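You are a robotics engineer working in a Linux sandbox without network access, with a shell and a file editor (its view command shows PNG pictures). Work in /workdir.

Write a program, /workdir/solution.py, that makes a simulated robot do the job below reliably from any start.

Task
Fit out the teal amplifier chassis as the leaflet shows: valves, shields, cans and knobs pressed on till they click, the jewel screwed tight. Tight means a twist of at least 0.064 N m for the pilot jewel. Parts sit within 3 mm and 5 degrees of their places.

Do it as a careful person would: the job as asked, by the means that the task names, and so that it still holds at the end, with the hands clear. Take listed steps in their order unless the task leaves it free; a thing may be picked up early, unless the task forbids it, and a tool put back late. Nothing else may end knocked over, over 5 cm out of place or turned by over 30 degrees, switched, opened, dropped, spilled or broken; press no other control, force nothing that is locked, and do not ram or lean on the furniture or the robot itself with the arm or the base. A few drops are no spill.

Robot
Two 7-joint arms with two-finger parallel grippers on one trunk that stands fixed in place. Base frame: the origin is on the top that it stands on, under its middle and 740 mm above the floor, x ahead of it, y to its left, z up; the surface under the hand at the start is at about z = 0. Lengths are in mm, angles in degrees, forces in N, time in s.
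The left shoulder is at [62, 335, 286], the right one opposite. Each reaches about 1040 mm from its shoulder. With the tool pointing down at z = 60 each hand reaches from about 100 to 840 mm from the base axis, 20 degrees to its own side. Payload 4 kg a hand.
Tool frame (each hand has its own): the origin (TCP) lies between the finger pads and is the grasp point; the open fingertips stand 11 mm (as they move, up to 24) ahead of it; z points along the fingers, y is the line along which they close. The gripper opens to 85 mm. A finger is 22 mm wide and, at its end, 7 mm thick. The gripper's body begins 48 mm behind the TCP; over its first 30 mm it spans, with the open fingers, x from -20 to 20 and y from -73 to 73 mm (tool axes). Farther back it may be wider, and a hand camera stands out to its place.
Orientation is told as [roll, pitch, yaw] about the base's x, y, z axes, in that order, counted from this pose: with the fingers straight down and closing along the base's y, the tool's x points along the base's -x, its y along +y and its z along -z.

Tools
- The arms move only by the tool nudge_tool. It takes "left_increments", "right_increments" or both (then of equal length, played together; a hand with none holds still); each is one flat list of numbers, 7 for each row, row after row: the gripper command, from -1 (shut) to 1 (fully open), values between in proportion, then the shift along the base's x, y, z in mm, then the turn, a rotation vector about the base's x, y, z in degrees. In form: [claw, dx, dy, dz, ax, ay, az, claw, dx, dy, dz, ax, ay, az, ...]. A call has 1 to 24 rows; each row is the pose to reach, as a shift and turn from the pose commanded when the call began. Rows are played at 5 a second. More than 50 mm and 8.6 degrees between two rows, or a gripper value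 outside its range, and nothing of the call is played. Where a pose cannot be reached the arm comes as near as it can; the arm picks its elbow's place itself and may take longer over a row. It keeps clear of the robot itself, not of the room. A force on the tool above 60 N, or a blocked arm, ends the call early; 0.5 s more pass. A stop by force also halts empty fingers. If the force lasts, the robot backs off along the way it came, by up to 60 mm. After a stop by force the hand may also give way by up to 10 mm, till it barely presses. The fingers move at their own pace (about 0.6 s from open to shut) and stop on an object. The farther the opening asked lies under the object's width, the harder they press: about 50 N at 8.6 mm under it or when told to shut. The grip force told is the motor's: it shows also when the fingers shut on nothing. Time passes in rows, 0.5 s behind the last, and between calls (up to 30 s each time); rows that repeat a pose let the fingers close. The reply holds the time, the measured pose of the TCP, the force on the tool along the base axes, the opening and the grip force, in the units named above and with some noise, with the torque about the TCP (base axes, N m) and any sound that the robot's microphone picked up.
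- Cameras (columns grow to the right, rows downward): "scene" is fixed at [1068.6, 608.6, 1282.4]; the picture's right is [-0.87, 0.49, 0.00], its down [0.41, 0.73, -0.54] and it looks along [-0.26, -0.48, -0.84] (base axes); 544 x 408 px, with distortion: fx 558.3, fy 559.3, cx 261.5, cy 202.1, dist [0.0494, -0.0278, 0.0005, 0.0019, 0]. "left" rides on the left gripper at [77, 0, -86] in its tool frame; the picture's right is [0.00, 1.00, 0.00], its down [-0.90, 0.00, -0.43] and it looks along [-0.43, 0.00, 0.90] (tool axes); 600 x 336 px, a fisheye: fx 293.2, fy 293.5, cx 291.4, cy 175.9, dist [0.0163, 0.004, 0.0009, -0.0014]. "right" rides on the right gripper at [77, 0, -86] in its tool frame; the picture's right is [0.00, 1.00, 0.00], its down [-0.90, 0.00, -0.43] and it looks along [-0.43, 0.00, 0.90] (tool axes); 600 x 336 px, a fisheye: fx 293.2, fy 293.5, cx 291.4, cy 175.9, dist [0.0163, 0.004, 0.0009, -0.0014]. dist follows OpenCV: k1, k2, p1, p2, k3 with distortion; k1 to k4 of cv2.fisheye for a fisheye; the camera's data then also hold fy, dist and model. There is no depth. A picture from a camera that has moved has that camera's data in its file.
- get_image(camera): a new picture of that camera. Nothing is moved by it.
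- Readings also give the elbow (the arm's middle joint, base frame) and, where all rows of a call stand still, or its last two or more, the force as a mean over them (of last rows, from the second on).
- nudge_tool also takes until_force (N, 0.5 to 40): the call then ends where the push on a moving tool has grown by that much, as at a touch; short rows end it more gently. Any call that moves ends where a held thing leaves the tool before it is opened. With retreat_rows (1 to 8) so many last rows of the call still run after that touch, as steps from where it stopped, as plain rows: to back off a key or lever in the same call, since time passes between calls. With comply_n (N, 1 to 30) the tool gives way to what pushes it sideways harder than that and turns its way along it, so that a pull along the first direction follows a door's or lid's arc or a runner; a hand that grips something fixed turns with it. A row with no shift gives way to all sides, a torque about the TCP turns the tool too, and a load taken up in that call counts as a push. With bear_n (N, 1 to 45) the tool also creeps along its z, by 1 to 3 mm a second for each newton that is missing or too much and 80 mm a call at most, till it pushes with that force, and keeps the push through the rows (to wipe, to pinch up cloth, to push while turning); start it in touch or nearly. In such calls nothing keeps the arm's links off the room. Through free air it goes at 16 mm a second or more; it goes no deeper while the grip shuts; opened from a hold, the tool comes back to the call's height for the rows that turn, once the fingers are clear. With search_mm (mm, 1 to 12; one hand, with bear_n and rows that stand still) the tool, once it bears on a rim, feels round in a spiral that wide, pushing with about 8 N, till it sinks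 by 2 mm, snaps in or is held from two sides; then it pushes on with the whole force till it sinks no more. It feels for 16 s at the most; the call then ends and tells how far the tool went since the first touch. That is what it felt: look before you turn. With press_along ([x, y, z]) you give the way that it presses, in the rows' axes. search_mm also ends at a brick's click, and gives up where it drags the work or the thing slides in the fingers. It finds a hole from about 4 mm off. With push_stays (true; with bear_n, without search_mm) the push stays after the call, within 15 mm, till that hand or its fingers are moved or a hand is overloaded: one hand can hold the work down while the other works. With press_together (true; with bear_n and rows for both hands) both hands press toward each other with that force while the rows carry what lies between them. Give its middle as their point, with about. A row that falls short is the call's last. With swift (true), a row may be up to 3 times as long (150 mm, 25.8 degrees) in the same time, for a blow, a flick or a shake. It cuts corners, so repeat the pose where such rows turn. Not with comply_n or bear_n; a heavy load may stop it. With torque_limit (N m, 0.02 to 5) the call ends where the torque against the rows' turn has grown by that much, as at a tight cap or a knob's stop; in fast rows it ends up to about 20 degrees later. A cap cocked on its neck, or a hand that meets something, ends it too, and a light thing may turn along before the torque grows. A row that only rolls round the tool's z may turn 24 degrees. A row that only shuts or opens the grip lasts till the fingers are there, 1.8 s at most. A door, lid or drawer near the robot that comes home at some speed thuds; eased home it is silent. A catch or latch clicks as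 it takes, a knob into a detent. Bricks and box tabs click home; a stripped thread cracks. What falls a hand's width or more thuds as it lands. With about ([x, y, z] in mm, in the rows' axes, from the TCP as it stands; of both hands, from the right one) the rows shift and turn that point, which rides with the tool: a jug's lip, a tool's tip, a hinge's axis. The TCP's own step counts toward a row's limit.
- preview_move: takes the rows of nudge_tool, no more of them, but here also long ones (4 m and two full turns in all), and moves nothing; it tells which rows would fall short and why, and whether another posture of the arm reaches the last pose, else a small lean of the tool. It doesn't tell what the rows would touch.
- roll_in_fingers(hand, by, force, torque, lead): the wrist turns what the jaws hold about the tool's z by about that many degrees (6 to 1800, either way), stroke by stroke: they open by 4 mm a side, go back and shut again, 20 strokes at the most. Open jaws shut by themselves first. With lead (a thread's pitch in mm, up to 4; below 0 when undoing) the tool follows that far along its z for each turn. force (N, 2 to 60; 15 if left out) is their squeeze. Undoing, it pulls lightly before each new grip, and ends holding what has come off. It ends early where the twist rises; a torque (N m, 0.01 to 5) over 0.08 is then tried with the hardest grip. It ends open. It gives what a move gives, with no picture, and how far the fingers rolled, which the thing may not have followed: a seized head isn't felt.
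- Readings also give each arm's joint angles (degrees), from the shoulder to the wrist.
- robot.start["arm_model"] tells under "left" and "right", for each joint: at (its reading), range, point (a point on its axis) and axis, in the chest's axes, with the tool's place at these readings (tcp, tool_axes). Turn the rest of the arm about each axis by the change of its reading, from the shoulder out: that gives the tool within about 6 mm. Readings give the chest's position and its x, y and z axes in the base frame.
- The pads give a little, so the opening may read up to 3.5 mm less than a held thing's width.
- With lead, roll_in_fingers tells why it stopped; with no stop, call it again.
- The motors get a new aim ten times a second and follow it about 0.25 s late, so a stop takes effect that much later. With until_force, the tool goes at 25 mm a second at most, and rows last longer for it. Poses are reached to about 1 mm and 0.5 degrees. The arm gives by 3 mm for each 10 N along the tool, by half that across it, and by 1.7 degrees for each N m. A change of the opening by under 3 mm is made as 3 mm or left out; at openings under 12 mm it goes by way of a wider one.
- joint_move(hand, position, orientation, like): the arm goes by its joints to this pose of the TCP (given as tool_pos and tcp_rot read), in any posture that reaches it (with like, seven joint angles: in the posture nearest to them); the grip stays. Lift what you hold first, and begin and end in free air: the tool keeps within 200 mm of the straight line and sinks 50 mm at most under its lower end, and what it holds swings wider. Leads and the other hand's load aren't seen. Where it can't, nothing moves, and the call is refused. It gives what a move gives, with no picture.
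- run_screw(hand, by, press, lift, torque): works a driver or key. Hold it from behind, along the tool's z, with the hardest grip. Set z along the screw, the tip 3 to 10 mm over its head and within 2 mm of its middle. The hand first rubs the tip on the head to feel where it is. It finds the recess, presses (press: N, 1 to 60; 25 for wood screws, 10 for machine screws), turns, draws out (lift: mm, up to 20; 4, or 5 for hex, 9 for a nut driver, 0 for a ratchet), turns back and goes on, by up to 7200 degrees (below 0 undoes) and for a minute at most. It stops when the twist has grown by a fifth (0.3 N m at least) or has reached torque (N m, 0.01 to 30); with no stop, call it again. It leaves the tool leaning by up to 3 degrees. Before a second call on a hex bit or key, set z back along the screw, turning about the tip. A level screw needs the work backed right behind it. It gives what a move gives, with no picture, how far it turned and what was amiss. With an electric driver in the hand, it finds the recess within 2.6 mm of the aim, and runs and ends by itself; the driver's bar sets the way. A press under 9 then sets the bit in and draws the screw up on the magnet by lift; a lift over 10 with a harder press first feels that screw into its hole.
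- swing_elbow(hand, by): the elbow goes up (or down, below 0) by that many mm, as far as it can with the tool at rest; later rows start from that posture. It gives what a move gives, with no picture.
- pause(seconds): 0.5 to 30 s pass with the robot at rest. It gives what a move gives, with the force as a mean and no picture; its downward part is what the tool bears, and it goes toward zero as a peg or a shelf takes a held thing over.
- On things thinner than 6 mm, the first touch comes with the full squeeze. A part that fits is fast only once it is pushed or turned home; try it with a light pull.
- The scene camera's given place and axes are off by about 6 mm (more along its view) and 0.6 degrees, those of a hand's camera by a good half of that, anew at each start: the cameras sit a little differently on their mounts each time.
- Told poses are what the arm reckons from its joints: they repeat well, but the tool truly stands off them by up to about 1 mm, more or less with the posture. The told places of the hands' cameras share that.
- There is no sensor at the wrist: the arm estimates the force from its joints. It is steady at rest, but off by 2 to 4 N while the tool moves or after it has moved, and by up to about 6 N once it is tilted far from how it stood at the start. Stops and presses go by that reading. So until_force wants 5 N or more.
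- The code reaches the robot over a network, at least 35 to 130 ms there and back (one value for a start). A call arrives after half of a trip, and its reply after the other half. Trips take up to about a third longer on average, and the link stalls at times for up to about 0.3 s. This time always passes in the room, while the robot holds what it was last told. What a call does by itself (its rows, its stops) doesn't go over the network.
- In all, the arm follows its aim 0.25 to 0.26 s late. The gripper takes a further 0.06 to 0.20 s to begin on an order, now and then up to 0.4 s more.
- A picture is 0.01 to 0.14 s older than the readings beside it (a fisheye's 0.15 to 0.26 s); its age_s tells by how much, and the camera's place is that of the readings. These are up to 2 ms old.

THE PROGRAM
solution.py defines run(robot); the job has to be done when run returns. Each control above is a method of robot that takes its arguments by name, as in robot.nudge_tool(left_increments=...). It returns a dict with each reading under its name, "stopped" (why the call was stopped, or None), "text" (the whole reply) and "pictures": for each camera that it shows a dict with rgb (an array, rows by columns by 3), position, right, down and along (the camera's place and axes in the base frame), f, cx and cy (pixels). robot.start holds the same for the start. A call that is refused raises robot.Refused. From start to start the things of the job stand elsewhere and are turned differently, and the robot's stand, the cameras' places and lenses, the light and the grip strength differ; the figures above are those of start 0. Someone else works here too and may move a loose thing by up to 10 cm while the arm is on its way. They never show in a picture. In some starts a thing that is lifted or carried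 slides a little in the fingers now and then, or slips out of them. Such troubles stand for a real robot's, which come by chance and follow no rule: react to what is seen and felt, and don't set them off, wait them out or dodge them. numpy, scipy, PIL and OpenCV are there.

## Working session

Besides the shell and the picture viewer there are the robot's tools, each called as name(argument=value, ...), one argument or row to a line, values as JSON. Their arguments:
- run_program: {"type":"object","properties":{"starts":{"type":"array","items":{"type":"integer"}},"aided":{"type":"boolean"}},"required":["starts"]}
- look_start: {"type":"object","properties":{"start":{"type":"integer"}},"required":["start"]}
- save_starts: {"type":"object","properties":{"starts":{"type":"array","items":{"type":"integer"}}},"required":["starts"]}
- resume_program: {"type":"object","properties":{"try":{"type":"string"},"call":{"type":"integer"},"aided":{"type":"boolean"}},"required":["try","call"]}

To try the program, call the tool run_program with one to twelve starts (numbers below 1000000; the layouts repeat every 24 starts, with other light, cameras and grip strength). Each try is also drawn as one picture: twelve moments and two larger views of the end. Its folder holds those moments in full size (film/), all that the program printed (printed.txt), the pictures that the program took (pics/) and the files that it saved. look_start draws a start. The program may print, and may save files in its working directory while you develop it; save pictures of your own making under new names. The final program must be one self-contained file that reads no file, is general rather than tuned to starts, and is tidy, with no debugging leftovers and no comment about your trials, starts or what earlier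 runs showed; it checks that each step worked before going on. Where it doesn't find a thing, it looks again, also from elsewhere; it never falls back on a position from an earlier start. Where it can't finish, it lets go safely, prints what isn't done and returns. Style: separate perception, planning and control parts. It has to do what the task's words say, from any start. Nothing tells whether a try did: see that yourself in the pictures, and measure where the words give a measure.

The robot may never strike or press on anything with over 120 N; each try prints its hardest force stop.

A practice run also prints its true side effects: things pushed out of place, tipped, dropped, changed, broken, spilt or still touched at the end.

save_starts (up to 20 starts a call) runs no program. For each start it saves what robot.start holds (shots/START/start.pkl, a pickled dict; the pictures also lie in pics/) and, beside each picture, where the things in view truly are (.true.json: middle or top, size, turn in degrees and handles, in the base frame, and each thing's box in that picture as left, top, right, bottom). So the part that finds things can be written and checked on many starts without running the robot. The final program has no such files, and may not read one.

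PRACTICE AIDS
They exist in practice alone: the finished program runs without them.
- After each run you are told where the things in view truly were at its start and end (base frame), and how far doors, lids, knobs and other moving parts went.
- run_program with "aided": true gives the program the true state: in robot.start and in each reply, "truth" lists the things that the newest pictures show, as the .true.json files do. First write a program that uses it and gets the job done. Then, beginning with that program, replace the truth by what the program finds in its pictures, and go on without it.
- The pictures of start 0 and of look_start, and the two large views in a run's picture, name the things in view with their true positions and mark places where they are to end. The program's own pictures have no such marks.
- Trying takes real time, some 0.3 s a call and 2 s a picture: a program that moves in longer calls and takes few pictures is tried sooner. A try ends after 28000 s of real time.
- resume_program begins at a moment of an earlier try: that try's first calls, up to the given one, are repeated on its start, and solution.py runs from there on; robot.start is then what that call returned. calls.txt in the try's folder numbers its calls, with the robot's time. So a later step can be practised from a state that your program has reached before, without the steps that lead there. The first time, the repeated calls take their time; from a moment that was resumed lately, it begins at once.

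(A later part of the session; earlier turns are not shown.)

```bash
cd /workdir && cat src/d1_routes.py src/d2_grasps.py src/d3_planner.py
```

```text
def split_turn(rotation):
    """A tool's orientation as a lean from straight down (a rotation vector) after a turn about the vertical."""
    z = rotation[:, 2]
    lean = unit(np.cross(-UP, z)) * angle_between(-UP, z)
    level = Rotation.from_rotvec(-lean, degrees=True).as_matrix() @ rotation @ TOOL_DOWN
    return lean, heading_of(level[:, 0])


def glide(start, goal, step=12.0, turn_step=2.4, extra_turns=0):
    """Poses from start (left out) to goal in a straight line, with so many whole extra turns about the vertical."""
    (lean_a, yaw_a), (lean_b, yaw_b) = split_turn(start[:3, :3]), split_turn(goal[:3, :3])
    yaw = wrap(yaw_b - yaw_a) + 360 * extra_turns
    shift = goal[:3, 3] - start[:3, 3]
    count = int(np.ceil(max(np.linalg.norm(shift) / step, np.hypot(yaw, 1.15 * np.linalg.norm(lean_b - lean_a)) / turn_step, 1)))
    share = np.arange(1, count + 1) / count
    leans = Rotation.from_rotvec(lean_a + share[:, None] * (lean_b - lean_a), degrees=True).as_matrix()
    return pose_of(start[:3, 3] + share[:, None] * shift, leans @ turn(UP, yaw_a + share * yaw) @ TOOL_DOWN)


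def within_reach(side, poses, reach=LONGEST_REACH):
    """The poses, drawn level toward the shoulder till the wrist is within some reach of it."""
    span = Posture(side, poses).wrist - SHOULDERS[side]
    level = span * (1 - UP)
    excess = np.linalg.norm(level, axis=-1) - np.sqrt(np.maximum(reach ** 2 - span[..., 2] ** 2, 0))
    return shifted(poses, -unit(level) * np.maximum(excess, 0)[..., None])


def twists_along(side, poses, twist):
    """The last joint's angle along a path that begins with it at `twist`."""
    return twist + np.cumsum(wrap(np.diff(Posture(side, poses).twist, prepend=twist)))


def legs_through(side, corners, twist):
    """Glides from corner to corner that turn the way round that the last joint allows, and that joint's angles."""
    legs, twists = [], [twist]
    for start, goal in itertools.pairwise(corners):
        turns = round(twists_along(side, glide(start, goal), twists[-1])[-1] / 360)
        legs.append(within_reach(side, glide(start, goal, extra_turns=turns)))
        twists.extend(twists_along(side, legs[-1], twists[-1]))
    return legs, np.array(twists)


def plan_route(side, start, goal, twist, spheres, obstacles):
    """Legs of a free way from start to goal, as low as may be: up, across and down. None if there is none.

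    Where the straight way across strains the arm, the route passes a point halfway with the tool upright.
    """
    ends = np.array([start, goal])
    needed = arm_gap(side, ends, spheres, obstacles) - 0.5
    enough_ease, routes = min(Posture(side, ends).ease.min(), 0) - 2, []
    for detour, rise in itertools.product((False, True), (0, 25, 50, 80, 120, 170, 230, 300)):
        corners = list(shifted(ends, UP * np.maximum(ends[:, 2, 3].min() + rise - ends[:, 2, 3], 0)[:, None]))
        if detour:
            across = np.concatenate(legs_through(side, corners, twist)[0])
            middle = across[len(across) // 2]
            corners.insert(1, within_reach(side, pose_of(middle[:3, 3], turn(UP, split_turn(middle[:3, :3])[1]) @ TOOL_DOWN), 640))
        legs, twists = legs_through(side, [start, *corners, goal], twist)
        path = np.concatenate(legs)
        away = np.linalg.norm(path[:, None, :3, 3] - ends[:, :3, 3], axis=-1)
        gaps, wanted = arm_gap(side, path, spheres, obstacles), np.minimum((needed + np.maximum(away - 40, 0) / 8).min(axis=1), 12)
        if np.all(gaps >= np.minimum(wanted, wanted / 3)):
            ease = min(Posture(side, path).ease.min(), 172 - abs(twists[1:]).max(), enough_ease)
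            routes.append((ease + min((gaps - wanted).min(), 0), legs))
            if routes[-1][0] >= enough_ease:
                break
    return max(routes, key=lambda route: route[0])[1] if routes else None


def camera_aimed(target, direction, distance, yaw):
    """The tool pose whose camera sees the target from a direction, at the middle of the picture's free part."""
    rotation = turn(UP, yaw) @ TOOL_DOWN
    sight = rotation @ CAMERA_IN_TOOL[:3, :3] @ unit([0, -0.12, 1])
    lean = unit(np.cross(sight, -direction)) * angle_between(sight, -direction)[..., None]
    rotation = Rotation.from_rotvec(lean, degrees=True).as_matrix() @ rotation
    return pose_of(target + np.asarray(distance)[..., None] * direction - rotation @ CAMERA_IN_TOOL[:3, 3], rotation)


def plan_look(side, start, target, wanted, distance, spheres, obstacles, used=()):
    """A tool pose near `start` that shows the target from about the wanted direction, and not from a used one.

    Returns the pose, the direction and the camera's distance, or None.
    """
    azimuth, slant, yaw, stretch = np.array(list(itertools.product(range(0, 360, 20), (8, 22, 36, 48), range(0, 360, 30), (1, 1.25)))).T
    directions = turn(UP, azimuth) @ turn([0, 1, 0], slant) @ UP
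    poses = camera_aimed(target, directions, distance * stretch, yaw)
    turning = np.linalg.norm(turn_vector(poses[:, :3, :3] @ start[:3, :3].T), axis=1)
    lean = angle_between(poses[:, :3, 2], -UP)
    cost = angle_between(directions, wanted) + turning / 10 + 60 * (stretch - 1) + lean / 8
    for direction in used:
        cost += 3 * np.maximum(32 - angle_between(directions, direction), 0)
    order = np.argsort(cost)
    order = order[(Posture(side, poses[order]).ease > 5) & (lean[order] < 52)]
    for batch in np.array_split(order, 8):
        ends = np.linspace(0.15, 0.9, 12)[:, None] * distance * directions[batch, None]
        free = (arm_gap(side, poses[batch], spheres, obstacles) > 13) & (obstacles.distances(target + ends, 0).min(axis=1) > -8)
        free[free] = is_open_above(poses[batch[free]], spheres + [0, 0, 0, 12], obstacles)
        if free.any():
            best = batch[np.argmax(free)]
            return poses[best], directions[best], distance * stretch[best]
    return None


ROLLS = pose_of(np.zeros(3), turn(UP, np.arange(0, 360, 15)))
HOVER = 45.0
SLIM_MARGIN, WIDE_MARGIN = 6.0, 16.0


@functools.cache
def grips_of(kind):
    """Tool poses in a part's frame that hold it across its axis, and how firm and balanced each hold is."""
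    lean, height, past = np.array(list(itertools.product(range(-165, 181, 15), np.linspace(*kind.hold, 7), (-1, 2, 5, 10)))).T
    rotations, tip = turn([0, 1, 0], lean) @ TOOL_DOWN, tip_ahead(kind.width)
    grips = pose_of(UP * (height - kind.length / 2)[:, None] - rotations[:, :, 2] * (tip - past)[:, None], rotations)
    heights = np.arange(*kind.hold) + 0.5 - kind.length / 2
    line = apply(np.linalg.inv(grips), heights[:, None] * UP)
    touched = (abs(line[..., 0]) < PAD_HALF_WIDTH - 1) & (line[..., 2] < tip - 1) & (line[..., 2] > tip - PAD_LENGTH)
    length = touched.sum(axis=1)
    offset = abs(touched @ heights) / np.maximum(length, 1)
    room = Obstacles(bodies=[Body(kind, np.zeros(3))]).gap(grips, hand_spheres(2 * kind.radius + SLIM_MARGIN))
    usable = (length >= 7) & (room > 1.5)
    return grips[usable], (4 * np.minimum(length / min(20, len(heights) - 4), 1) - offset / 12)[usable]


def end_grips_of(kind):
    """Tool poses in a part's frame that hold it by its two ends, and how firm each hold is."""
    flip, past, beside = np.array(list(itertools.product((-90, 90), (3, 5, 8), (-7, -4, 0, 4, 7)))).T
    rotations = turn([1, 0, 0], flip)
    positions = rotations[:, :, 0] * beside[:, None] - rotations[:, :, 2] * (tip_ahead(kind.length) - past)[:, None]
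    return pose_of(positions, rotations), past / 4 - abs(beside) / 5


def widest_opening(part, pose, obstacles, margin):
    """The widest opening, up to a margin round a part, for which the hand is about as clear as it can be."""
    openings = np.minimum(part.span(pose[:3, 1]) + np.linspace(margin, SLIM_MARGIN, 7), FULL_OPENING)
    gaps = np.array([obstacles.gap(pose, hand_spheres(opening), 4) for opening in openings])
    return openings[np.argmax(gaps > gaps.max() - 0.8)]


class Holds:
    """How well each arm can hold a body in its place with each of some grips, and the tool poses for that."""

    def __init__(self, body, grips, obstacles, hover=HOVER, sides=tuple(SHOULDERS), least_gap=1.2):
        self.body, self.merit, self.poses = body, {}, {}
        poses = body.frame @ ROLLS[:, None] @ grips
        lean, slant = angle_between(poses[..., :3, 2], -UP), abs(poses[..., 2, 1])
        ease = {side: np.minimum(Posture(side, poses).ease, Posture(side, shifted(poses, UP * hover)).ease) for side in sides}
        left = (lean < 68) & (slant < 0.72) & (np.max(list(ease.values()), axis=0) > 0)
        span = body.span(poses[0, 0, :3, 1])
        slim, gaps = hand_spheres(span + SLIM_MARGIN), np.zeros((3,) + lean.shape)
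        left[left] = obstacles.gap(poses[left], slim[slim[:, 3] < 1], 2) > least_gap
        gaps[0, left] = obstacles.gap(poses[left], slim, 4)
        left &= gaps[0] > least_gap
        left[left] = is_open_above(poses[left], slim[slim[:, 3] > 7], obstacles)
        wide = hand_spheres(span + WIDE_MARGIN)
        gaps[1, left] = obstacles.gap(poses[left], wide[wide[:, 3] < 4], 4)
        gaps[2, left] = obstacles.gap(poses[left], slim[slim[:, 3] > 4], 10)
        room = gaps[0] / 2.5 + np.maximum(gaps[1], 0) / 4 + (gaps[2] - 10) / 6
        for side in sides:
            able = left & (ease[side] > 0)
            able[able] = arm_gap(side, poses[able], wide[-1:], obstacles, 2) > least_gap
            merit = room + np.minimum(ease[side], 15) / 8 - (lean / 45) ** 2 - 5 * slant
            merit[~able] = -np.inf
            self.merit[side], self.poses[side] = merit.max(axis=0), poses[merit.argmax(axis=0), np.arange(len(grips))]

    def link(self, other, bonus=0):
        """The best way to carry the body from this place to the other's: (merit, side, grip's number)."""
        totals = {side: merit + other.merit[side] + bonus for side, merit in self.merit.items()}
        return max((total.max(), side, int(total.argmax())) for side, total in totals.items())


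def tool_for(held, goal, tool):
    """The tool pose, turned as little as may be from the present one, that brings a held body to a goal."""
    axis = tool[:3, :3] @ held.axis
    rotation = turn(np.cross(axis, goal.axis), angle_between(axis, goal.axis)) @ tool[:3, :3]
    return pose_of(goal.centre - rotation @ held.centre, rotation)


def plan_press(part, obstacles):
    """The arm, the tool pose and the opening with which the fingertips rest on a standing part's top, or None."""
    opening, leans = 0.6 * part.kind.width, np.arange(-40, 41, 8)
    heights, radii = np.transpose(part.kind.pieces[-1])
    top = np.interp(-opening / 2, -radii, heights) if radii[-1] < opening / 2 else heights[-1]
    rotations = turn([0, 1, 0], leans) @ TOOL_DOWN
    edges = np.column_stack([-np.sign(leans) * PAD_HALF_WIDTH, 0 * leans, np.full(len(leans), tip_ahead(opening))])
    holds = Holds(part, pose_of(UP * (top - part.kind.length / 2) - dot(rotations, edges[:, None]), rotations), obstacles)
    merit, side, grip = holds.link(holds)
    return (side, holds.poses[side][grip], opening) if merit > -np.inf else None


def plan_strokes(part, obstacles):
    """How to screw a standing part: the arm, the tool pose at the start of each stroke and the stroke's angle, or None.

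    A leaning tool rolls about another axis than the part's, so its strokes are short.
    """
    spheres, options = hand_spheres(part.kind.width + 12), []
    for lean, stroke in itertools.product(range(-21, 22, 3), (90, 60, 40, 24, 12)):
        if stroke * lean ** 2 < 5500:
            rotation = turn([0, 1, 0], lean) @ TOOL_DOWN
            grip = pose_of(part.at(4 + abs(lean) / 6) - part.centre - rotation[:, 2] * tip_ahead(part.kind.width), rotation)
            poses = part.frame @ ROLLS[:, None] @ grip @ pose_of(np.zeros(3), turn(UP, np.linspace(-stroke / 2, stroke / 2, 7)))
            gaps = obstacles.gap(poses, spheres[spheres[:, 3] > 4], 8).min(axis=1)
            for side in SHOULDERS:
                ease = np.minimum(Posture(side, poses).ease, Posture(side, shifted(poses, UP * 20)).ease).min(axis=1)
                merits = np.where((gaps > 2) & (ease > 0), gaps + np.minimum(ease, 10) / 3 + stroke / 15 - abs(lean), -np.inf)
                options.append((merits.max(), side, poses[merits.argmax(), 0], stroke))
    best = max(options, key=lambda option: option[0])
    return best[1:] if best[0] > -np.inf else None


class MouthSearch:
    """The dabs of a part's foot on its mount, and where to dab next. Heights are counted from the seat.

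    A socket draws a plug in from some way off, but may let it sink only a little before the catch. So a plug that
    lies a little low and does not click is dabbed aside once, to feel how high the rim is. A shield that is far off is nudged
    toward the mouth by the valve inside it.
    """

    OFFSETS = np.array(list(itertools.product(np.arange(-6, 6.1, 0.25), repeat=2)))

    def __init__(self, place):
        self.place, self.dabs, self.nudges = place, [], []
        self.reach = 1.0 if place.kind is CAN else 1.6 if place.kind.plug else 0.8

    @property
    def rim(self):
        felt = max((height for _, _, height in self.dabs[-4:]), default=-np.inf)
        if self.place.kind.plug and len(self.dabs) > 1:
            return min(felt, self.place.rim + 4)
        return np.clip(felt, self.place.rim, self.place.rim + 4)

    @property
    def clearance(self):
        return max(self.rim, self.place.rim) + 4

    def is_low(self, height):
        return height < self.rim - 1.8

    def is_in(self, height):
        if self.place.kind.plug:
            return height < self.rim - (0.45 * (self.place.rim - 3) if len(self.dabs) > 1 else 5.5)
        return height < self.rim - 0.45 * self.place.rim

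    def next_spot(self, aim, sideways):
        if len(self.dabs) == 1 and self.is_low(self.dabs[0][2]):
            return aim + 4.5 * unit(sideways)
        spots, chance = aim + self.OFFSETS, (1 + np.sum(self.OFFSETS ** 2, axis=1) / 5) ** -3
        for tried, ended, height in self.dabs:
            away = np.linalg.norm(spots - np.array([tried, ended])[:, None], axis=-1) / self.reach
            chance *= 1 + 1e4 * np.exp(-8 * away[1] ** 2) if self.is_in(height) else 1 - 0.95 * np.exp(-away.min(axis=0) ** 4)
        for tried, direction in self.nudges:
            chance *= np.where((spots - tried) @ direction > 1, 1, 0.05)
        return spots[np.argmax(chance)]


@dataclass
class Move:
    """One arm takes a part by a grasp and carries it to a goal: its seat on the chassis, or a stop on the board."""
    merit: float
    side: str
    part: Body
    grasp: np.ndarray
    goal: Body
    final: bool


def hover_for(kind):
    """How high over its seat a part is clear of what it goes on."""
    return 66.0 if kind is SHIELD else 22.0


class Planner:
    """Chooses the next move. A part that cannot go straight to its seat is first stood up, or laid down another way.

    `balked` holds the points where a grasp has failed.
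    """

    GOOD_MERIT = 9.0
    COST_OF_STOP = 3.0

    def __init__(self, bench):
        self.bench, self.balked = bench, []
        self.chance = np.random.default_rng(0)

    def free_spots(self, part, near, room, count):
        """Well spaced points on the board with some room round them: the roomy ones and those near a point first."""
        grid = apply(self.bench.board, [(x, y, BOARD_TOP) for x in range(-135, 136, 15) for y in range(-345, 346, 15)])
        free = self.bench.obstacles(part, floor=False).distances(grid + 6 * UP, 0, room + 35)
        cost = np.where(free > room, np.linalg.norm(grid - near, axis=1) / 8 - free, np.inf)
        spots = []
        while len(spots) < count and np.isfinite(cost.min()):
            spots.append(grid[np.argmin(cost)])
            cost[np.linalg.norm(grid - spots[-1], axis=1) < 60] = np.inf
        return spots

    def upright_stops(self, part, near):
        return [standing(part.kind, spot) for spot in self.free_spots(part, near, part.kind.radius + 12, 8)]

    def lying_stops(self, part, near):
        """Places to lay a part, with its foot toward each of some headings."""
        spots = self.free_spots(part, near, part.kind.length / 2 + 10, 5)
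        return [lying(part.kind, spot, heading) for spot in spots for heading in (180, 120, 240, 60, 300, 0)]

    def stops_for(self, part):
        """Places to put a held part out of the way: upright, lying, or else as it hangs."""
        middle = self.bench.board[:3, 3] + (part.centre - self.bench.board[:3, 3]) * [0, 1, 0]
        lift = abs(part.axis[2]) * part.kind.length / 2 + np.hypot(*part.axis[:2]) * part.kind.radius
        hanging = [Body(part.kind, spot + UP * lift, part.axis) for spot in self.free_spots(part, middle, part.kind.length / 2 + 10, 5)]
        return self.upright_stops(part, middle) + self.lying_stops(part, middle) + hanging

    def move_for(self, part, place, doubt=0.0):
        """The first move of the best chain that brings a part to a place, or None. Doubt varies the choice of grip."""
        obstacles, seat = self.bench.obstacles(part), self.bench.seat(place)
        grips, firmness = grips_of(part.kind)
        firmness = firmness + doubt * self.chance.standard_normal(len(grips))
        here = Holds(part, grips, obstacles)
        if max(merit.max() for merit in here.merit.values()) == -np.inf:
            return None

        def chain(start, target, outlook, cost):
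            """A chain is as good as its worst move, less a cost for each stop."""
            merit, side, grip = start.link(target, firmness)
            return Move(min(merit, outlook) + merit / 50 - cost, side, part, start.poses[side][grip], target.body, cost == 0)

        targets = [(Holds(seat, grips, obstacles, hover_for(place.kind) + 10), np.inf, 0)]
        best, near = chain(here, *targets[0]), (part.centre + seat.centre) / 2
        best.merit -= 0 if part.rests_flat else 2 * self.COST_OF_STOP
        for tier, stops in enumerate((self.upright_stops, self.lying_stops), 1):
            if best.merit > self.GOOD_MERIT - (tier - 1) * 2 * self.COST_OF_STOP:
                break
            onward = list(targets)
            for stop in stops(part, near):
                there = Holds(stop, grips, obstacles)
                outlook = max(chain(there, *target).merit for target in onward)
                if outlook > -np.inf:
                    targets.append((there, outlook, self.COST_OF_STOP + (tier - 1)))
                    best = max(best, chain(here, *targets[-1]), key=lambda move: move.merit)
                    if best.merit > self.GOOD_MERIT - tier * self.COST_OF_STOP + 1:
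                        break
        return best if best.merit > -np.inf else None

    def move_aside(self, part, grips, firmness):
        """The best move that takes a part, with one of some grips, to a roomy place on the board, or None."""
        obstacles = self.bench.obstacles(part)
        here = Holds(part, grips, obstacles)
        links = [(*here.link(Holds(stop, grips, obstacles), firmness), stop) for stop in self.stops_for(part)]
        merit, side, grip, stop = max(links, key=lambda link: link[0], default=(-np.inf, None, None, None))
        return Move(merit / 10, side, part, here.poses[side][grip], stop, False) if merit > -np.inf else None

    def move_of(self, part, place, doubt):
        """A move toward the place, or aside for a part of another kind. One that is hemmed in is taken by its ends."""
        failures = sum(np.linalg.norm(point - part.centre) < 15 for point in self.balked)
        ways = [lambda: self.move_for(part, place, doubt) if part.kind is place.kind else self.move_aside(part, *grips_of(part.kind))]
        if part.kind.length + WIDE_MARGIN < FULL_OPENING:
            ways.insert(0 if failures % 3 == 2 else 1, lambda: self.move_aside(part, *end_grips_of(part.kind)))
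        return next(filter(None, (way() for way in ways)), None)

    def next_move(self, place, doubt, favoured):
        """The next move toward filling a place, or None. Parts astray on the deck come first, parts in the way last."""
        parts = [body for body in self.bench.loose if body.kind in PART_KINDS]
        wanted = [part for part in parts if part.kind is place.kind]
        astray = [part for part in parts if self.bench.is_over_deck(part.centre)]
        in_the_way = [part for part in parts if part not in wanted
                      and any(np.linalg.norm(part.centre - other.centre) < 40 + (part.kind.length + other.kind.length) / 2
                              for other in wanted)]
        for group in (astray, wanted, in_the_way):
            if moves := [move for part in group if (move := self.move_of(part, place, doubt))]:
                return max(moves, key=lambda move: move.merit + 3 * (move.part in favoured))
        return None
```

```bash
cd /workdir && cat src/b3_view.py src/b4_fit.py
```

```text
PIXELS_PER_MM = 1.5


@dataclass(eq=False)
class Camera:
    """A hand camera. The mount is its true pose in its told one."""
    mount: np.ndarray = field(default_factory=lambda: np.eye(4))


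@dataclass(eq=False)
class Sighting:
    """A thing in one view: its cells by kind, the ray to its middle and its axis (short where unsure)."""
    view: "View"
    cells: np.ndarray
    local_ray: np.ndarray
    local_axis: np.ndarray

    @property
    def kind(self):
        return KINDS[int(np.argmax(self.cells))]

    @property
    def ray(self):
        return self.view.pose[:3, :3] @ self.local_ray

    @property
    def axis(self):
        return self.view.pose[:3, :3] @ self.local_axis

    def at_height(self, z):
        return self.view.eye + self.ray * (z - self.view.eye[2]) / min(self.ray[2], -0.01)


class View:
    """What the network finds in a hand camera's picture of things that lie at about some distance."""

    def __init__(self, picture, camera, opening, distance, load=None):
        self.camera, self.lens, self.range = camera, Fisheye(picture), 1.7 * distance
        axes = np.column_stack([picture["right"], picture["down"], picture["along"]])
        self.told = pose_of(picture["position"], Rotation.from_matrix(axes).as_matrix())
        rgb = np.ascontiguousarray(picture["rgb"])
        scale = min(PIXELS_PER_MM * distance / picture["f"], 1.4)
        size = [16 * round(pixels * scale / 16) for pixels in rgb.shape[1::-1]]
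        chances, to_middle, axes = segment(cv2.resize(rgb, size, interpolation=cv2.INTER_AREA if scale < 0.9 else cv2.INTER_LINEAR))
        self.cell = 2 * np.divide(rgb.shape[1::-1], size)
        hidden = finger_mask(self.lens, camera.mount, opening, rgb.shape[:2], load) | (cv2.blur(rgb, (5, 5)).max(axis=-1) < 3)
        self.clear = cv2.resize(hidden.astype(np.float32), chances.shape[1::-1], interpolation=cv2.INTER_AREA) == 0
        self.clear[[0, -1]] = self.clear[:, [0, -1]] = False
        cells = np.dstack(np.indices(self.clear.shape)[::-1])
        self.part_chance = chances[..., 1:1 + len(PART_KINDS)].sum(axis=-1)
        fixture_chance = chances[..., 1:1 + len(KINDS)].sum(axis=-1) - self.part_chance
        self.sightings, self.outlines = [], {}
        for loose, chance, usable in ((True, self.part_chance, self.clear),
                                      (False, fixture_chance, self.clear & (self.part_chance < 0.3))):
            inside = usable & (chance > 0.5)
            self.sightings += self._group((cells + to_middle)[inside], chances[inside], axes[inside])
            self.outlines[loose] = self._trace(chance, usable, cells, cells + to_middle)
        self.percent = np.round(100 * chances).astype(np.uint8)

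    @property
    def pose(self):
        return self.told @ self.camera.mount

    @property
    def eye(self):
        return self.pose[:3, 3]

    def _rays(self, cells):
        return self.lens.rays((cells + 0.5) * self.cell - 0.5)

    def _group(self, votes, chances, axes):
        """Things are where many cells agree on a middle."""
        margin = 12
        heap = np.zeros(np.add(self.clear.shape, 2 * margin), np.float32)
        np.add.at(heap, tuple(np.clip(np.round(votes[:, ::-1]).astype(int) + margin, 0, np.subtract(heap.shape, 1)).T), 1)
        heap = cv2.GaussianBlur(heap, (0, 0), 2)
        peaks = np.argwhere((heap == cv2.dilate(heap, np.ones((9, 9)))) & (heap > 0.35))[:, ::-1] - margin
        if not len(peaks):
            return []
        distances = np.linalg.norm(votes[:, None] - peaks, axis=-1)
        sightings = []
        for k in range(len(peaks)):
            members = (distances.argmin(axis=1) == k) & (distances[:, k] < 7)
            if members.sum() >= 12:
                ray = self._rays(np.median(votes[members], axis=0))
                to_ray = turn(np.cross(UP, ray), angle_between(UP, ray))
                sightings.append(Sighting(self, chances[members, 1:1 + len(KINDS)].sum(axis=0), ray,
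                                          to_ray @ axes[members].mean(axis=0)))
        return sightings

    def _trace(self, chance, usable, cells, votes):
        """Rays to where the chance passes one half, and to the middle of the thing that each point belongs to."""
        points, middles = [], []
        for a, b in itertools.permutations((slice(1, None), slice(None, -1))):
            for inner, outer in ((a, b), ((slice(None), a), (slice(None), b))):
                edge = usable[inner] & usable[outer] & (chance[inner] > 0.5) & (chance[outer] <= 0.5)
                share = (chance[inner][edge] - 0.5) / (chance[inner][edge] - chance[outer][edge])
                points.append(cells[inner][edge] + share[:, None] * (cells[outer][edge] - cells[inner][edge]))
                middles.append(votes[inner][edge])
        return self._rays(np.concatenate(points)), self._rays(np.concatenate(middles))

    def sample(self, values, points):
        """A map's values where points appear, and whether each point is within range and in the picture's clear part."""
        local = (np.asarray(points) - self.eye) @ self.pose[:3, :3]
        cells = np.clip((self.lens.project(local) + 0.5) / self.cell, 0, np.subtract(self.clear.shape[::-1], 1)).astype(int)
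        rows, columns = cells[..., 1], cells[..., 0]
        return values[rows, columns], self.clear[rows, columns] & (np.linalg.norm(local, axis=-1) < self.range)

    def chance_of(self, name):
        return self.percent[..., CLASSES.index(name)] / np.float32(100)

    def outline_near(self, body, reach, most=70):
        """Rays (camera axes) of the outline points that belong to a body and lie within reach of its outline."""
        rays, middles = self.outlines[body.kind in PART_KINDS]
        local = body.moved(np.linalg.inv(self.pose))
        rays = rays[np.linalg.norm(middles * np.linalg.norm(local.centre) - local.centre, axis=1)
                    < reach + 6 + body.kind.length / 6]
        rays = rays[abs(outline_gap(local, np.zeros(3), rays)) < reach]
        return rays[np.linspace(0, len(rays) - 1, min(len(rays), most)).astype(int)]


def outline_gap(body, eyes, rays):
    """How far each ray passes outside a body's outline; below 0 it meets the body."""
    around = np.linspace(0, 2 * np.pi, 32, endpoint=False)
    across = unit(np.cross(rays, body.axis + 1e-6))
    lengthwise = np.cross(rays, across)
    foot = body.at(0) - eyes
    beside = dot(across, foot)[:, None] * np.cos(around) + dot(lengthwise, foot)[:, None] * np.sin(around)
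    rise = (lengthwise @ body.axis)[:, None] * np.sin(around)
    girth = np.sqrt(np.maximum(1 - rise ** 2, 0))
    extents = [functools.reduce(np.maximum, (height * rise + radius * girth for height, radius in piece))
               for piece in body.kind.pieces]
    return np.min([-(beside + extent).min(axis=1) for extent in extents], axis=0)


Fit = collections.namedtuple("Fit", "values explained covariance")


def fit_outlines(build, spread, views, reaches=(6, 2.5)):
    """Fit the values, from zero, for which the bodies of build(values) match the outlines in the views.

    The spread tells how far each value is expected to be from zero. The fit tells how many outline points it explains.
    """
    fit = Fit(np.zeros(len(spread)), 0, None)
    for reach in reaches:
        traced = [[view.outline_near(body, reach) for view in views] for body in build(fit.values)]
        count = sum(len(rays) for per_view in traced for rays in per_view)

        def misfit(trial):
            bodies, poses = build(trial), [view.pose for view in views]
            gaps = [outline_gap(body, np.repeat([pose[:3, 3] for pose in poses], [len(rays) for rays in per_view], axis=0),
                                np.concatenate([rays @ pose[:3, :3].T for rays, pose in zip(per_view, poses)]))
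                    for body, per_view in zip(bodies, traced)]
            gaps = np.concatenate(gaps) / (reach / 5)
            return np.concatenate([np.sign(gaps) * np.sqrt(np.log1p(gaps ** 2)) * reach / 5, trial / spread])

        if count < 8:
            return Fit(fit.values, 0, None)
        result = least_squares(misfit, fit.values, x_scale=spread, ftol=1e-3, max_nfev=12)
        fit = Fit(result.x, int(np.sum(abs(result.fun[:count]) < 0.7)), np.linalg.inv(result.jac.T @ result.jac))
    return fit


def fit_body(body, views, spread=(6, 6, 6, 20, 20), **options):
    """A body fitted to its outlines, and the number of points that it explains."""
    frame = frame_along(body.axis)

    def build(values):
        return [Body(body.kind, body.centre + values[:3], unit(frame @ [*np.radians(values[3:]), 1]))]

    fit = fit_outlines(build, np.array(spread, float), views, **options)
    return build(fit.values)[0], fit.explained


def meeting_point(sightings):
    """The point nearest to the sightings' rays, and its largest distance from one of them."""
    across = np.array([np.eye(3) - np.outer(s.ray, s.ray) for s in sightings])
    eyes = np.array([s.view.eye for s in sightings])
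    point = np.linalg.lstsq(across.sum(axis=0), np.einsum("nij,nj->i", across, eyes), rcond=None)[0]
    return point, np.linalg.norm(np.einsum("nij,nj->ni", across, point - eyes), axis=1).max()


def match_sightings(sightings):
    """Group the sightings of one thing from different views, the best borne out groups first."""
    eyes, rays = np.array([s.view.eye for s in sightings]), np.array([s.ray for s in sightings])
    shares = unit([s.cells for s in sightings])
    groups = []
    for i, j in itertools.combinations(range(len(sightings)), 2):
        if shares[i] @ shares[j] < 0.4 or sightings[i].view is sightings[j].view or angle_between(rays[i], rays[j]) < 10:
            continue
        point, miss = meeting_point([sightings[i], sightings[j]])
        if miss < 5 and 0 < point[2] < 125:
            misses = np.linalg.norm(np.cross(point - eyes, rays), axis=1)
            near = [k for k in np.argsort(-misses) if misses[k] < 8 and shares[k] @ (shares[i] + shares[j]) > 0.6]
            group = list({sightings[k].view: k for k in near}.values())
            groups.append((np.sum(1 - misses[group] / 12) - max(point[2] - 35, 0) / 200, group))
    free, result = set(range(len(sightings))), []
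    for _, group in sorted(groups, reverse=True):
        if len(group) > 1 and free.issuperset(group):
            free -= set(group)
            result.append([sightings[k] for k in group])
    return result


def body_from(group, views):
    """The body that a group of sightings shows; its `sureness` tells how clear it is which end is its foot."""
    kind = KINDS[int(np.argmax(sum(s.cells for s in group)))]
    centre, voted = meeting_point(group)[0], sum(s.axis for s in group)
    start = Body(kind, centre, unit(voted))
    if np.linalg.norm(voted) < 0.75 * len(group):
        trials = [start] + [Body(kind, centre, turn(UP, yaw)[:, 0]) for yaw in range(0, 180, 20)]
        start = max(trials, key=lambda trial: sum(len(view.outline_near(trial, 2.5, 1000)) for view in views))
    body, explained = fit_body(start, views)
    if body.axis @ voted < 0:
        body, explained = fit_body(Body(kind, body.centre, -body.axis), views)
    body.sureness, body.evidence = float(body.axis @ voted), explained
    return body


def find_layout(template, views):
    """The level pose in which most of a template's bodies are sighted, and how many of them are."""
    heights = {body.kind: body.centre[2] for body in template}
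    sightings = [s for view in views for s in view.sightings if s.kind in heights and s.ray[2] < -0.45]
    if len(sightings) < 2:
        return None, 0
    points = np.array([s.at_height(heights[s.kind])[:2] for s in sightings])
    own = np.array([body.centre[:2] for body in template])
    alike = np.array([[s.kind is body.kind for body in template] for s in sightings])
    best = (0, None, None)
    for yaw in range(0, 360, 2):
        origins = (points[:, None] - own @ turn(UP, yaw)[:2, :2].T)[alike]
        support = np.maximum(1 - np.sum((origins[:, None] - origins) ** 2, axis=-1) / 14 ** 2, 0)
        k = np.argmax(support.sum(axis=1))
        if support[k].sum() > best[0]:
            best = (support[k].sum(), level_pose(*np.average(origins, 0, support[k]), yaw), support[k] > 0)
    return best[1], len(set(np.nonzero(alike)[1][best[2]]))


def fit_layout(pose, template, views, reaches=(8, 4, 2)):
    """A template's level pose, refined, and the number of outline points that it explains."""
    def build(values):
        return [body.moved(pose @ level_pose(*values)) for body in template]

    fit = fit_outlines(build, np.array([5, 5, 2]), views, reaches)
    return pose @ level_pose(*fit.values), fit.explained


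class Tracker:
    """A Kalman filter for the chassis' level pose and the mounts of the two cameras, fed with close views of the chassis.

    A view tells where its camera is in relation to the chassis. The arm's own reckoning is a little off, differently
    in each posture, and the chassis creeps as it is worked on.
    """

    MOUNT_SPREAD, ARM_SPREAD = np.repeat((4, 0.8), 3), np.repeat((0.6, 0.18), 3)
    CREEP, NUDGE = 0.1, 5.0

    def __init__(self, cameras):
        self.cameras = cameras
        self.covariance = np.diag(np.concatenate([np.zeros(3), self.MOUNT_SPREAD, self.MOUNT_SPREAD]) ** 2)

    def loosen(self, distance):
        """Allow for the chassis having moved by about some distance."""
        self.covariance[:3, :3] += np.diag([distance, distance, distance / 4]) ** 2

    def correct(self, chassis, landmarks, view, reaches):
        """The chassis' pose after taking in a view; the cameras' mounts are corrected on the way."""
        seen = np.linalg.inv(view.pose) @ chassis

        def build(values):
            return [body.moved(view.pose @ np.linalg.inv(small_pose(values)) @ seen) for body in landmarks]

        fit = fit_outlines(build, 1.5 * self.MOUNT_SPREAD, [view], reaches)
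        if fit.explained < 50:
            return chassis
        effect = np.zeros((6, 3))
        effect[:3, :2], effect[:3, 2], effect[3:, 2] = seen[:3, :2], np.radians(np.cross(seen[:3, 3], seen[:3, 2])), seen[:3, 2]
        effect = np.hstack([-effect] + [np.eye(6) * (camera is view.camera) for camera in self.cameras])
        noise = fit.covariance + np.diag(self.ARM_SPREAD ** 2)
        self.loosen(self.CREEP)
        gain = self.covariance @ effect.T @ np.linalg.inv(effect @ self.covariance @ effect.T + noise)
        self.covariance -= gain @ effect @ self.covariance
        shift, *corrections = np.split(gain @ fit.values, (3, 9))
        for camera, correction in zip(self.cameras, corrections):
            camera.mount = camera.mount @ small_pose(correction)
        return chassis @ level_pose(*shift)


def centred_in_hand(body, tool):
    """A body in the tool's frame, once the closing fingers have drawn it to their middle."""
    local = body.moved(np.linalg.inv(tool))
    return Body(body.kind, local.centre * [1, 0, 1], unit(local.axis * ([0, 1, 0] if abs(local.axis[1]) > 0.7 else [1, 0, 1])))


def find_slide(part, view):
    """How far a held part has slid down from where it is thought to be; 0 unless the view shows that clearly."""
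    drops = np.arange(-2, 27, 2)
    support = np.array([len(view.outline_near(Body(part.kind, part.centre - UP * drop, part.axis), 1.8, 1000)) for drop in drops])
    lower = drops >= 4
    return drops[lower][np.argmax(support[lower])] if support[lower].max() > 1.3 * support[~lower].max() + 15 else 0
```

```bash
cd /workdir && cat src/b5_bench.py src/a_models.py
```

```text
def settle(body, views):
    """A body that nearly stands or lies on the table, the board or the deck is taken to do so exactly."""
    for level in (0, BOARD_TOP, DECK_TOP):
        spot = (*body.centre[:2], level)
        for ideal, turns in ((standing(body.kind, spot), 0.01), (lying(body.kind, spot, heading_of(body.axis)), 10)):
            if abs(ideal.centre[2] - body.centre[2]) < 2.2 and angle_between(ideal.axis, body.axis) < 450 / body.kind.length:
                fitted = fit_body(ideal, views, (3, 3, 0.01, 0.01, turns), reaches=(2.5,))[0]
                return Body(body.kind, fitted.centre, fitted.axis, body.sureness, body.evidence)
    return body


def find_leaflet(views):
    """The box of the leaflet, which leans back from an edge on the table."""
    shares = np.array(list(itertools.product([0], *[(-1.12, -0.92, -0.4, 0, 0.4, 0.92, 1.12)] * 2)))
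    signs = np.where(abs(shares).max(axis=1) < 1, 1, -1)
    lean = pose_of(np.zeros(3), turn([0, 1, 0], -LEAFLET_LEAN)) @ pose_of(UP * LEAFLET_HALF[2], np.eye(3))
    trials = np.array(list(itertools.product(range(150, 850, 40), range(-400, 401, 50), range(-80, 81, 10))), float)
    for step in (12, 4, 1.5, 0):
        poses = level_pose(*trials.T) @ lean
        points, votes = apply(poses, shares * LEAFLET_HALF), 0
        for view in views:
            chance, shown = view.sample(view.chance_of("leaflet"), points)
            votes = votes + (shown * (chance - 0.3 * (signs > 0))) @ signs
        trials = trials[np.argmax(votes)] + np.array(list(itertools.product(range(-3, 4), repeat=3))) * [step, step, step / 4]
    return [(poses[np.argmax(votes)], LEAFLET_HALF)] if votes.max() > 12 else []


def find_cloth(views):
    """Boxes, strip by strip and layer upon layer, round the space that the views show to be filled with cloth."""
    columns = np.array(list(itertools.product(range(60, 1000, 10), range(-700, 700, 10))), np.float32)
    boxes = []
    for height in range(15, 230, 30):
        points = np.column_stack([columns, np.full(len(columns), height)])
        chances, shown = np.array([view.sample(view.chance_of("cloth"), points) for view in views]).transpose(1, 0, 2)
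        columns = columns[(chances * shown).sum(axis=0) > np.maximum(0.75 * shown.sum(axis=0), 1.3)]
        for strip in np.unique(columns[:, 0] // 20):
            members = columns[columns[:, 0] // 20 == strip]
            low, high = members.min(axis=0), members.max(axis=0)
            boxes.append((pose_of((*(low + high) / 2, height), np.eye(3)), (*(high - low) / 2 + 9, 22)))
    return boxes


class Bench:
    """What is known of the workplace: the poses of chassis and board, the scenery, the loose things and the fitted parts."""

    def __init__(self, cameras):
        self.chassis, self.board, self.tracker = None, None, Tracker(cameras)
        self.scenery, self.loose, self.fitted = [], [], []

    @property
    def part_count(self):
        return len(self.fitted) + sum(body.kind in PART_KINDS for body in self.loose)

    def seat(self, place):
        return place.seated.moved(self.chassis)

    def is_over_deck(self, point):
        local = apply(np.linalg.inv(self.chassis), [point])[0]
        return local[2] > DECK_TOP and np.all(abs(local[:2]) < CHASSIS_BOXES[0][1][:2])

    def part_in(self, place):
        """The loose part that stands in the mouth of a place's mount, or None."""
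        offsets = {part: part.centre - self.seat(place).centre for part in self.loose if part.kind is place.kind}
        return next((part for part, offset in offsets.items() if np.hypot(*offset[:2]) < 5 and offset[2] < 5), None)

    def landmarks(self):
        """What shows at each of the chassis' places, in its own frame."""
        return list({**MOUNTS, **{place.xy: place.seated for place in self.fitted}}.values())

    def chassis_boxes(self):
        return [(self.chassis @ pose_of(middle, np.eye(3)), half) for middle, half in CHASSIS_BOXES]

    def obstacles(self, without=None, floor=True):
        boxes = self.chassis_boxes() + self.scenery
        if floor:
            boxes += [(pose_of((0, 0, LEAD_THICKNESS - 500), np.eye(3)), (2000, 2000, 500)),
                      (shifted(self.board, UP * BOARD_HALF[2]), BOARD_HALF)]
        bodies = [body.moved(self.chassis) for body in self.landmarks()] + [ring.moved(self.board) for ring in BOARD_RINGS]
        return Obstacles(boxes, bodies + [body for body in self.loose if body is not without])

    def locate_chassis(self, views):
        """Find the chassis in views of the whole bench. False if it doesn't show."""
        chassis, landmarks = find_layout(self.landmarks(), views)
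        if landmarks >= 7:
            self.compare_chassis(fit_layout(chassis, self.landmarks(), views)[0])
        return landmarks >= 7

    def compare_chassis(self, pose):
        """Take a rough pose of the chassis for true if it is far from the one that has been tracked."""
        middles = [body.centre for body in MOUNTS.values()]
        if self.chassis is None or np.median(np.linalg.norm(apply(pose, middles) - apply(self.chassis, middles), axis=1)) > 4.5:
            self.chassis = pose
            self.tracker.loosen(Tracker.NUDGE)

    def track_chassis(self, view, reaches=(8, 3, 1.5)):
        self.chassis = self.tracker.correct(self.chassis, self.landmarks(), view, reaches)

    def locate_furniture(self, views):
        """Find the board and the scenery in views of the whole bench. False if the board doesn't show."""
        board, rings = find_layout(BOARD_RINGS, views)
        if rings >= 4:
            self.board, self.scenery = fit_layout(board, BOARD_RINGS, views)[0], find_leaflet(views) + find_cloth(views)
        return rings >= 4

    def loosen_near(self, poses, spheres):
        """Count as loose again the fitted parts that some spheres may have touched; of two in one place, the outer one."""
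        outer = [place for place in {place.xy: place for place in self.fitted}.values()
                 if place.kind is not JEWEL and not any(map(self.seat(place).overlaps, self.loose))]
        gaps = [Obstacles(bodies=[self.seat(place)]).gap(poses, spheres, 40).min() for place in outer]
        for place, gap in zip(outer, gaps):
            if gap < max(min(gaps), 0) + 10:
                self.fitted.remove(place)
                self.loose.append(self.seat(place))

    def refit_chassis(self, view):
        """Refine the chassis' pose by a close view. False if the view shows that the chassis stands far from it."""
        pose, explained = fit_layout(self.chassis, self.landmarks(), [view], (12, 6, 2.5))
        landmarks = [body.moved(pose) for body in self.landmarks()]
        bare, shown = view.sample(view.chance_of("background"), [body.centre for body in landmarks])
        traced = sum(len(view.outline_near(body, 12)) for body in landmarks)
        if bare[shown].sum() > 0.3 * shown.sum() + 0.7 or explained < 0.4 * traced - 10:
            return False
        if explained > max(0.75 * traced, 100):
            self.compare_chassis(pose)
        self.track_chassis(view)
        return True

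    def check_fitted(self, views):
        """Strike out the fitted parts whose mounts the views show to be bare."""
        for place in list(self.fitted):
            mouth = MOUNTS[place.xy].moved(self.chassis).at(place.mount.length)
            chances = [chance for chance, shown in (view.sample(view.chance_of(place.mount), mouth) for view in views) if shown]
            if sum(chance > 0.7 for chance in chances) >= max(2, 0.3 * len(chances)):
                self.fitted.remove(place)

    def _backing(self, body, views):
        """For each view that shows a body's place, how well it bears the body out."""
        points = body.at(np.array([0.3, 0.5, 0.7]) * body.kind.length)
        screen, result = Obstacles(self.chassis_boxes() + self.scenery), []
        for view in views:
            chance, shown = view.sample(view.part_chance if body.kind in PART_KINDS else view.chance_of(body.kind), points)
            sight = body.centre + np.arange(15, 150, 8)[:, None] * unit(view.eye - body.centre)
            if shown[1] and screen.distances(sight, 0).min() > 0:
                result.append(chance[shown].mean())
        return result

    def update(self, views):
        """Take in the loose things that the views show, and forget those that they show to be gone. Returns the former."""
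        sightings = [s for view in views for s in view.sightings
                     if s.kind in (*PART_KINDS, LEAD_PLUG) and np.linalg.norm(s.at_height(60) - view.eye) < view.range]
        taken = [body.moved(self.chassis) for body in self.landmarks() if body.kind in PART_KINDS]
        found = []
        for group in match_sightings(sightings):
            body = settle(body_from(group, [s.view for s in group]), [s.view for s in group])
            backing = self._backing(body, views)
            rivals = [other for other in taken if (body.kind, other.kind) != (SHIELD, SMALL_VALVE)] + found
            if body.evidence > 30 and backing and np.mean(backing) > 0.55 and not any(map(body.overlaps, rivals)):
                found.append(body)
        for old in self.loose:
            for body in filter(old.overlaps, found):
                if body.kind is old.kind:
                    body.sureness += np.clip(old.sureness, 0, 0.7) * (body.axis @ old.axis)
                    body.axis, body.sureness = np.copysign(1, body.sureness) * body.axis, abs(body.sureness)
        kept = [(old, self._backing(old, views)) for old in self.loose if not any(map(old.overlaps, found))]
        self.loose = found + [old for old, backing in kept if len(backing) < 2 or max(backing) > 0.5]
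        return found
"""Fit out the valve amplifier chassis as its leaflet shows.

The file has five parts: models of the things, perception, planning, control and the job itself.
The table of the segmentation network's weights closes it. Lengths are in mm, angles in degrees,
forces in N. Poses are 4 x 4 matrices in the base frame.
"""
import base64
import collections
import contextlib
import functools
import itertools
import lzma
from dataclasses import dataclass, field

import cv2
import numpy as np
from scipy.optimize import least_squares
from scipy.spatial.transform import Rotation

# ======================================================================================
# Models
# ======================================================================================

UP = np.array([0.0, 0.0, 1.0])
TOOL_DOWN = np.diag([-1.0, 1.0, -1.0])


def unit(v):
    v = np.asarray(v, float)
    return v / np.maximum(np.linalg.norm(v, axis=-1, keepdims=True), 1e-9)


def dot(a, b):
    return np.sum(a * b, axis=-1)


def angle_between(a, b):
    return np.degrees(np.arccos(np.clip(dot(unit(a), unit(b)), -1, 1)))


def wrap(angle):
    return (angle + 180) % 360 - 180


def heading_of(vector):
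    return np.degrees(np.arctan2(vector[..., 1], vector[..., 0]))


def turn(axis, angle):
    """Rotation matrices about an axis; the angle may be an array."""
    vectors = np.asarray(angle, float)[..., None] * unit(axis)
    return Rotation.from_rotvec(vectors.reshape(-1, 3), degrees=True).as_matrix().reshape(vectors.shape + (3,))


def turn_vector(rotation):
    return Rotation.from_matrix(rotation).as_rotvec(degrees=True)


def pose_of(position, rotation):
    position, rotation = np.asarray(position, float), np.asarray(rotation, float)
    pose = np.zeros(np.broadcast_shapes(position.shape[:-1], rotation.shape[:-2]) + (4, 4))
    pose[..., :3, :3], pose[..., :3, 3], pose[..., 3, 3] = rotation, position, 1
    return pose


def shifted(pose, offset):
    return pose_of(pose[..., :3, 3] + offset, pose[..., :3, :3])


def apply(pose, points):
    return np.asarray(points, float) @ np.swapaxes(pose[..., :3, :3], -1, -2) + pose[..., None, :3, 3]


def frame_along(axis):
    """A rotation whose z is the axis and whose y is level."""
    level = np.cross(UP, axis)
    y = unit(level) if np.linalg.norm(level) > 1e-6 else np.array([0.0, 1.0, 0.0])
    return np.stack([np.cross(y, axis), y, axis], axis=-1)


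@dataclass(frozen=True, eq=False)
class Kind:
    """A solid of revolution: convex pieces, each a list of (height over the foot, radius)."""
    name: str
    pieces: tuple
    plug: float = 0.0
    hold: tuple = (0.0, 0.0)
    width: float = 0.0

    @property
    def length(self):
        return self.pieces[-1][-1][0]

    @property
    def radius(self):
        return max(r for piece in self.pieces for _, r in piece)


RECTIFIER = Kind("rectifier valve", (((0, 9), (11, 9)), ((11, 16.3), (31, 16.3)),
                                     ((31, 15.6), (67, 15.6), (73, 12.5), (77.5, 7), (79, 2))), 11, (11, 68), 32)
POWER_VALVE = Kind("power valve", (((0, 9), (11, 9)), ((11, 18.5), (31, 18.5)),
                                   ((31, 18), (78, 18), (85, 14.5), (91, 8), (93, 2))), 11, (11, 80), 37)
SMALL_VALVE = Kind("small valve", (((0, 5.5), (7, 5.5)), ((7, 9.8), (45, 9.8), (50, 7.5), (53, 3), (55, 0.8))),
                   7, (7, 46), 20)
SHIELD = Kind("valve shield", (((0, 13.4), (62, 13.4)),), 0, (0, 62), 27)
CAN = Kind("capacitor can", (((0, 9), (11, 9)), ((11, 15.7), (59, 15.7))), 11, (11, 59), 31.5)
KNOB = Kind("control knob", (((0, 13.3), (3, 13.3)), ((3, 11.6), (20, 10.8))), 0, (3, 20), 24)
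JEWEL = Kind("pilot jewel", (((0, 11), (13, 11)), ((13, 9.6), (17, 9.2), (20.5, 5.5), (22, 1))), 0, (0, 15), 23)
BIG_SOCKET = Kind("big socket", (((0, 16.6),),))
SMALL_SOCKET = Kind("small socket", (((0, 11.3),),))
SHAFT = Kind("shaft", (((0, 6), (3, 6)), ((3, 3), (15, 3))))
STUD = Kind("stud", (((0, 10), (3, 10)), ((3, 4.5), (11, 4.5))))
BIG_RING = Kind("big holder ring", (((0, 19), (12, 19)),))
SMALL_RING = Kind("small holder ring", (((0, 15.5), (8, 15.5)),))
LEAD_PLUG = Kind("test lead's plug", (((0, 2.5), (15, 5.5)), ((15, 7.3), (49, 7.3)), ((49, 3.2), (79, 3.2))))
PART_KINDS = (RECTIFIER, POWER_VALVE, SMALL_VALVE, SHIELD, CAN, KNOB, JEWEL)
KINDS = PART_KINDS + (BIG_SOCKET, SMALL_SOCKET, SHAFT, STUD, BIG_RING, SMALL_RING, LEAD_PLUG)
MOUNT_FOOT = {BIG_SOCKET: 69.0, SMALL_SOCKET: 65.0, SHAFT: 57.0, STUD: 57.0}


@dataclass(eq=False)
class Body:
    """A thing of some kind in its place; the axis runs from its foot to its top."""
    kind: Kind
    centre: np.ndarray
    axis: np.ndarray = field(default_factory=UP.copy)
    sureness: float = 0.0
    evidence: int = 0

    def at(self, height):
        return self.centre + (np.asarray(height, float)[..., None] - self.kind.length / 2) * self.axis

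    @property
    def tilt(self):
        return float(angle_between(self.axis, UP))

    @property
    def rests_flat(self):
        return self.tilt < 1.5 or abs(self.tilt - 90) < 1.5 and self.kind.length > 2 * self.kind.radius

    @property
    def frame(self):
        return pose_of(self.centre, frame_along(self.axis))

    def span(self, direction):
        """The body's extent along its axis or across it, whichever is nearer to a direction."""
        return self.kind.length if abs(self.axis @ direction) > 0.7 else 2 * self.kind.radius

    def overlaps(self, other):
        """Whether two bodies lie so deep in each other that they cannot both be there."""
        own, others = (body.at(np.linspace(0.25, 0.75, 7) * body.kind.length) for body in (self, other))
        return np.linalg.norm(own[:, None] - others, axis=-1).min() < 0.6 * (self.kind.radius + other.kind.radius)

    def moved(self, pose):
        return Body(self.kind, apply(pose, [self.centre])[0], pose[:3, :3] @ self.axis)


def level_pose(x, y, yaw):
    return pose_of(np.stack(np.broadcast_arrays(x, y, 0.0), axis=-1), turn(UP, yaw))


def standing(kind, foot):
    return Body(kind, np.asarray(foot, float) + UP * kind.length / 2)


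def lying(kind, point, heading):
    return Body(kind, np.asarray(point, float) + UP * kind.width / 2, turn(UP, heading)[:, 0])


class Obstacles:
    """Boxes, given as (pose, half size), and bodies, with the distance of spheres from them."""

    def __init__(self, boxes=(), bodies=()):
        self.solids = [(pose, np.asarray(half, float)) for pose, half in boxes]
        for body in bodies:
            for piece in body.kind.pieces:
                low, high = piece[0][0], piece[-1][0]
                self.solids.append((pose_of(body.at((low + high) / 2), frame_along(body.axis)),
                                    np.array([max(r for _, r in piece), (high - low) / 2])))

    def distances(self, centres, radii, enough=15.0):
        """Each sphere's distance from the nearest solid, up to `enough`."""
        points = np.ascontiguousarray(centres.reshape(-1, 3).T, np.float32)
        radii = np.broadcast_to(radii, centres.shape[:-1]).astype(np.float32).ravel()
        result = np.full(len(radii), enough, np.float32)
        low, high = (points - radii).min(axis=1, initial=np.inf), (points + radii).max(axis=1, initial=-np.inf)
        for pose, half in self.solids:
            middle, bound = pose[:3, 3], abs(pose[:3, :3]) @ (half if len(half) == 3 else half[[0, 0, 1]]) + enough
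            if np.all(middle + bound > low) and np.all(middle - bound < high):
                near = np.flatnonzero(points[2] - radii < np.float32(middle[2] + bound[2]))
                for k in (0, 1):
                    near = near[abs(points[k, near] - middle[k]) - radii[near] < bound[k]]
                local = abs(pose[:3, :3].T @ (points[:, near] - middle[:, None]))
                out = (local if len(half) == 3 else np.array([np.hypot(*local[:2]), local[2]])) - half[:, None]
                distance = np.linalg.norm(np.maximum(out, 0), axis=0) + np.minimum(out.max(axis=0), 0)
                result[near] = np.minimum(result[near], distance - radii[near])
        return result.reshape(centres.shape[:-1])

    def gap(self, poses, spheres, enough=15.0):
        """For each pose, the least distance of the spheres (x, y, z, radius) that ride with it."""
        batches = np.array_split(poses.reshape(-1, 4, 4), poses.size // 20000 + 1)
        gaps = [self.distances(apply(batch, spheres[:, :3]), spheres[:, 3], enough).min(axis=-1) for batch in batches]
        return np.concatenate(gaps).reshape(poses.shape[:-2])


BOARD_TOP = 12.0
DECK_TOP = 57.0
# Boxes of the chassis in its own frame, as (middle, half size): the deck and two transformers.
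CHASSIS_BOXES = (((0, 0, 34.5), (185, 100, 22.5)), ((-139, 68, 84.5), (32, 23, 27.5)), ((148.5, 68, 84.5), (25, 23, 27.5)))


@dataclass(frozen=True)
class Place:
    """A place on the deck: the part that goes there, the mount that takes it, and the seated foot's height."""
    kind: Kind
    mount: Kind
    xy: tuple
    seat: float

    @property
    def rim(self):
        """How high over its seat the part stands when it misses the mount's mouth."""
        return MOUNT_FOOT[self.mount] + self.mount.length - self.seat

    @property
    def seated(self):
        return standing(self.kind, (*self.xy, self.seat))


SMALL_XY = ((0, 2), (62, 2), (124, 2))
LEAFLET_STEPS = (
    (Place(RECTIFIER, BIG_SOCKET, (-56, 66), 58),) + tuple(Place(POWER_VALVE, BIG_SOCKET, (x, 66), 58) for x in (12, 80)),
    tuple(Place(SMALL_VALVE, SMALL_SOCKET, xy, 58) for xy in SMALL_XY),
    tuple(Place(SHIELD, SMALL_SOCKET, xy, 57) for xy in SMALL_XY),
    tuple(Place(CAN, BIG_SOCKET, (x, -4), 58) for x in (-140, -72)),
    (Place(JEWEL, STUD, (-140, -66), 59.5),) + tuple(Place(KNOB, SHAFT, (x, -62), 60) for x in (-50, 12, 74, 136)),
)
PART_COUNT = sum(map(len, LEAFLET_STEPS))
MOUNTS = {place.xy: standing(place.mount, (*place.xy, MOUNT_FOOT[place.mount])) for step in LEAFLET_STEPS for place in step}

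# The board in its own frame: half its size and the rings that it carries.
BOARD_HALF = (158.0, 379.0, 6.0)
BOARD_RINGS = [standing(BIG_RING if y < 0 or (x, y) == (-115, 260) else SMALL_RING, (x, y, BOARD_TOP))
               for x in (-115, -40) for y in (-335, -260, 260, 335)]
LEAFLET_HALF, LEAFLET_LEAN = (6.0, 211.0, 148.5), 27.0
LEAD_THICKNESS = 4.0

FULL_OPENING = 85.0
PAD_LENGTH = 37.5
PAD_HALF_WIDTH = 11.0
CAMERA_IN_TOOL = pose_of([77, 0, -86], np.array([[0, 1, 0], [-0.9029, 0, -0.4298], [-0.4298, 0, 0.9029]]).T)


def tip_ahead(opening):
    """How far the fingertips stand ahead of the TCP; the fingers swing on 57 mm links."""
    return 24.3 - 57 + np.sqrt(57 ** 2 - (opening / 2 - 5.4) ** 2)
```

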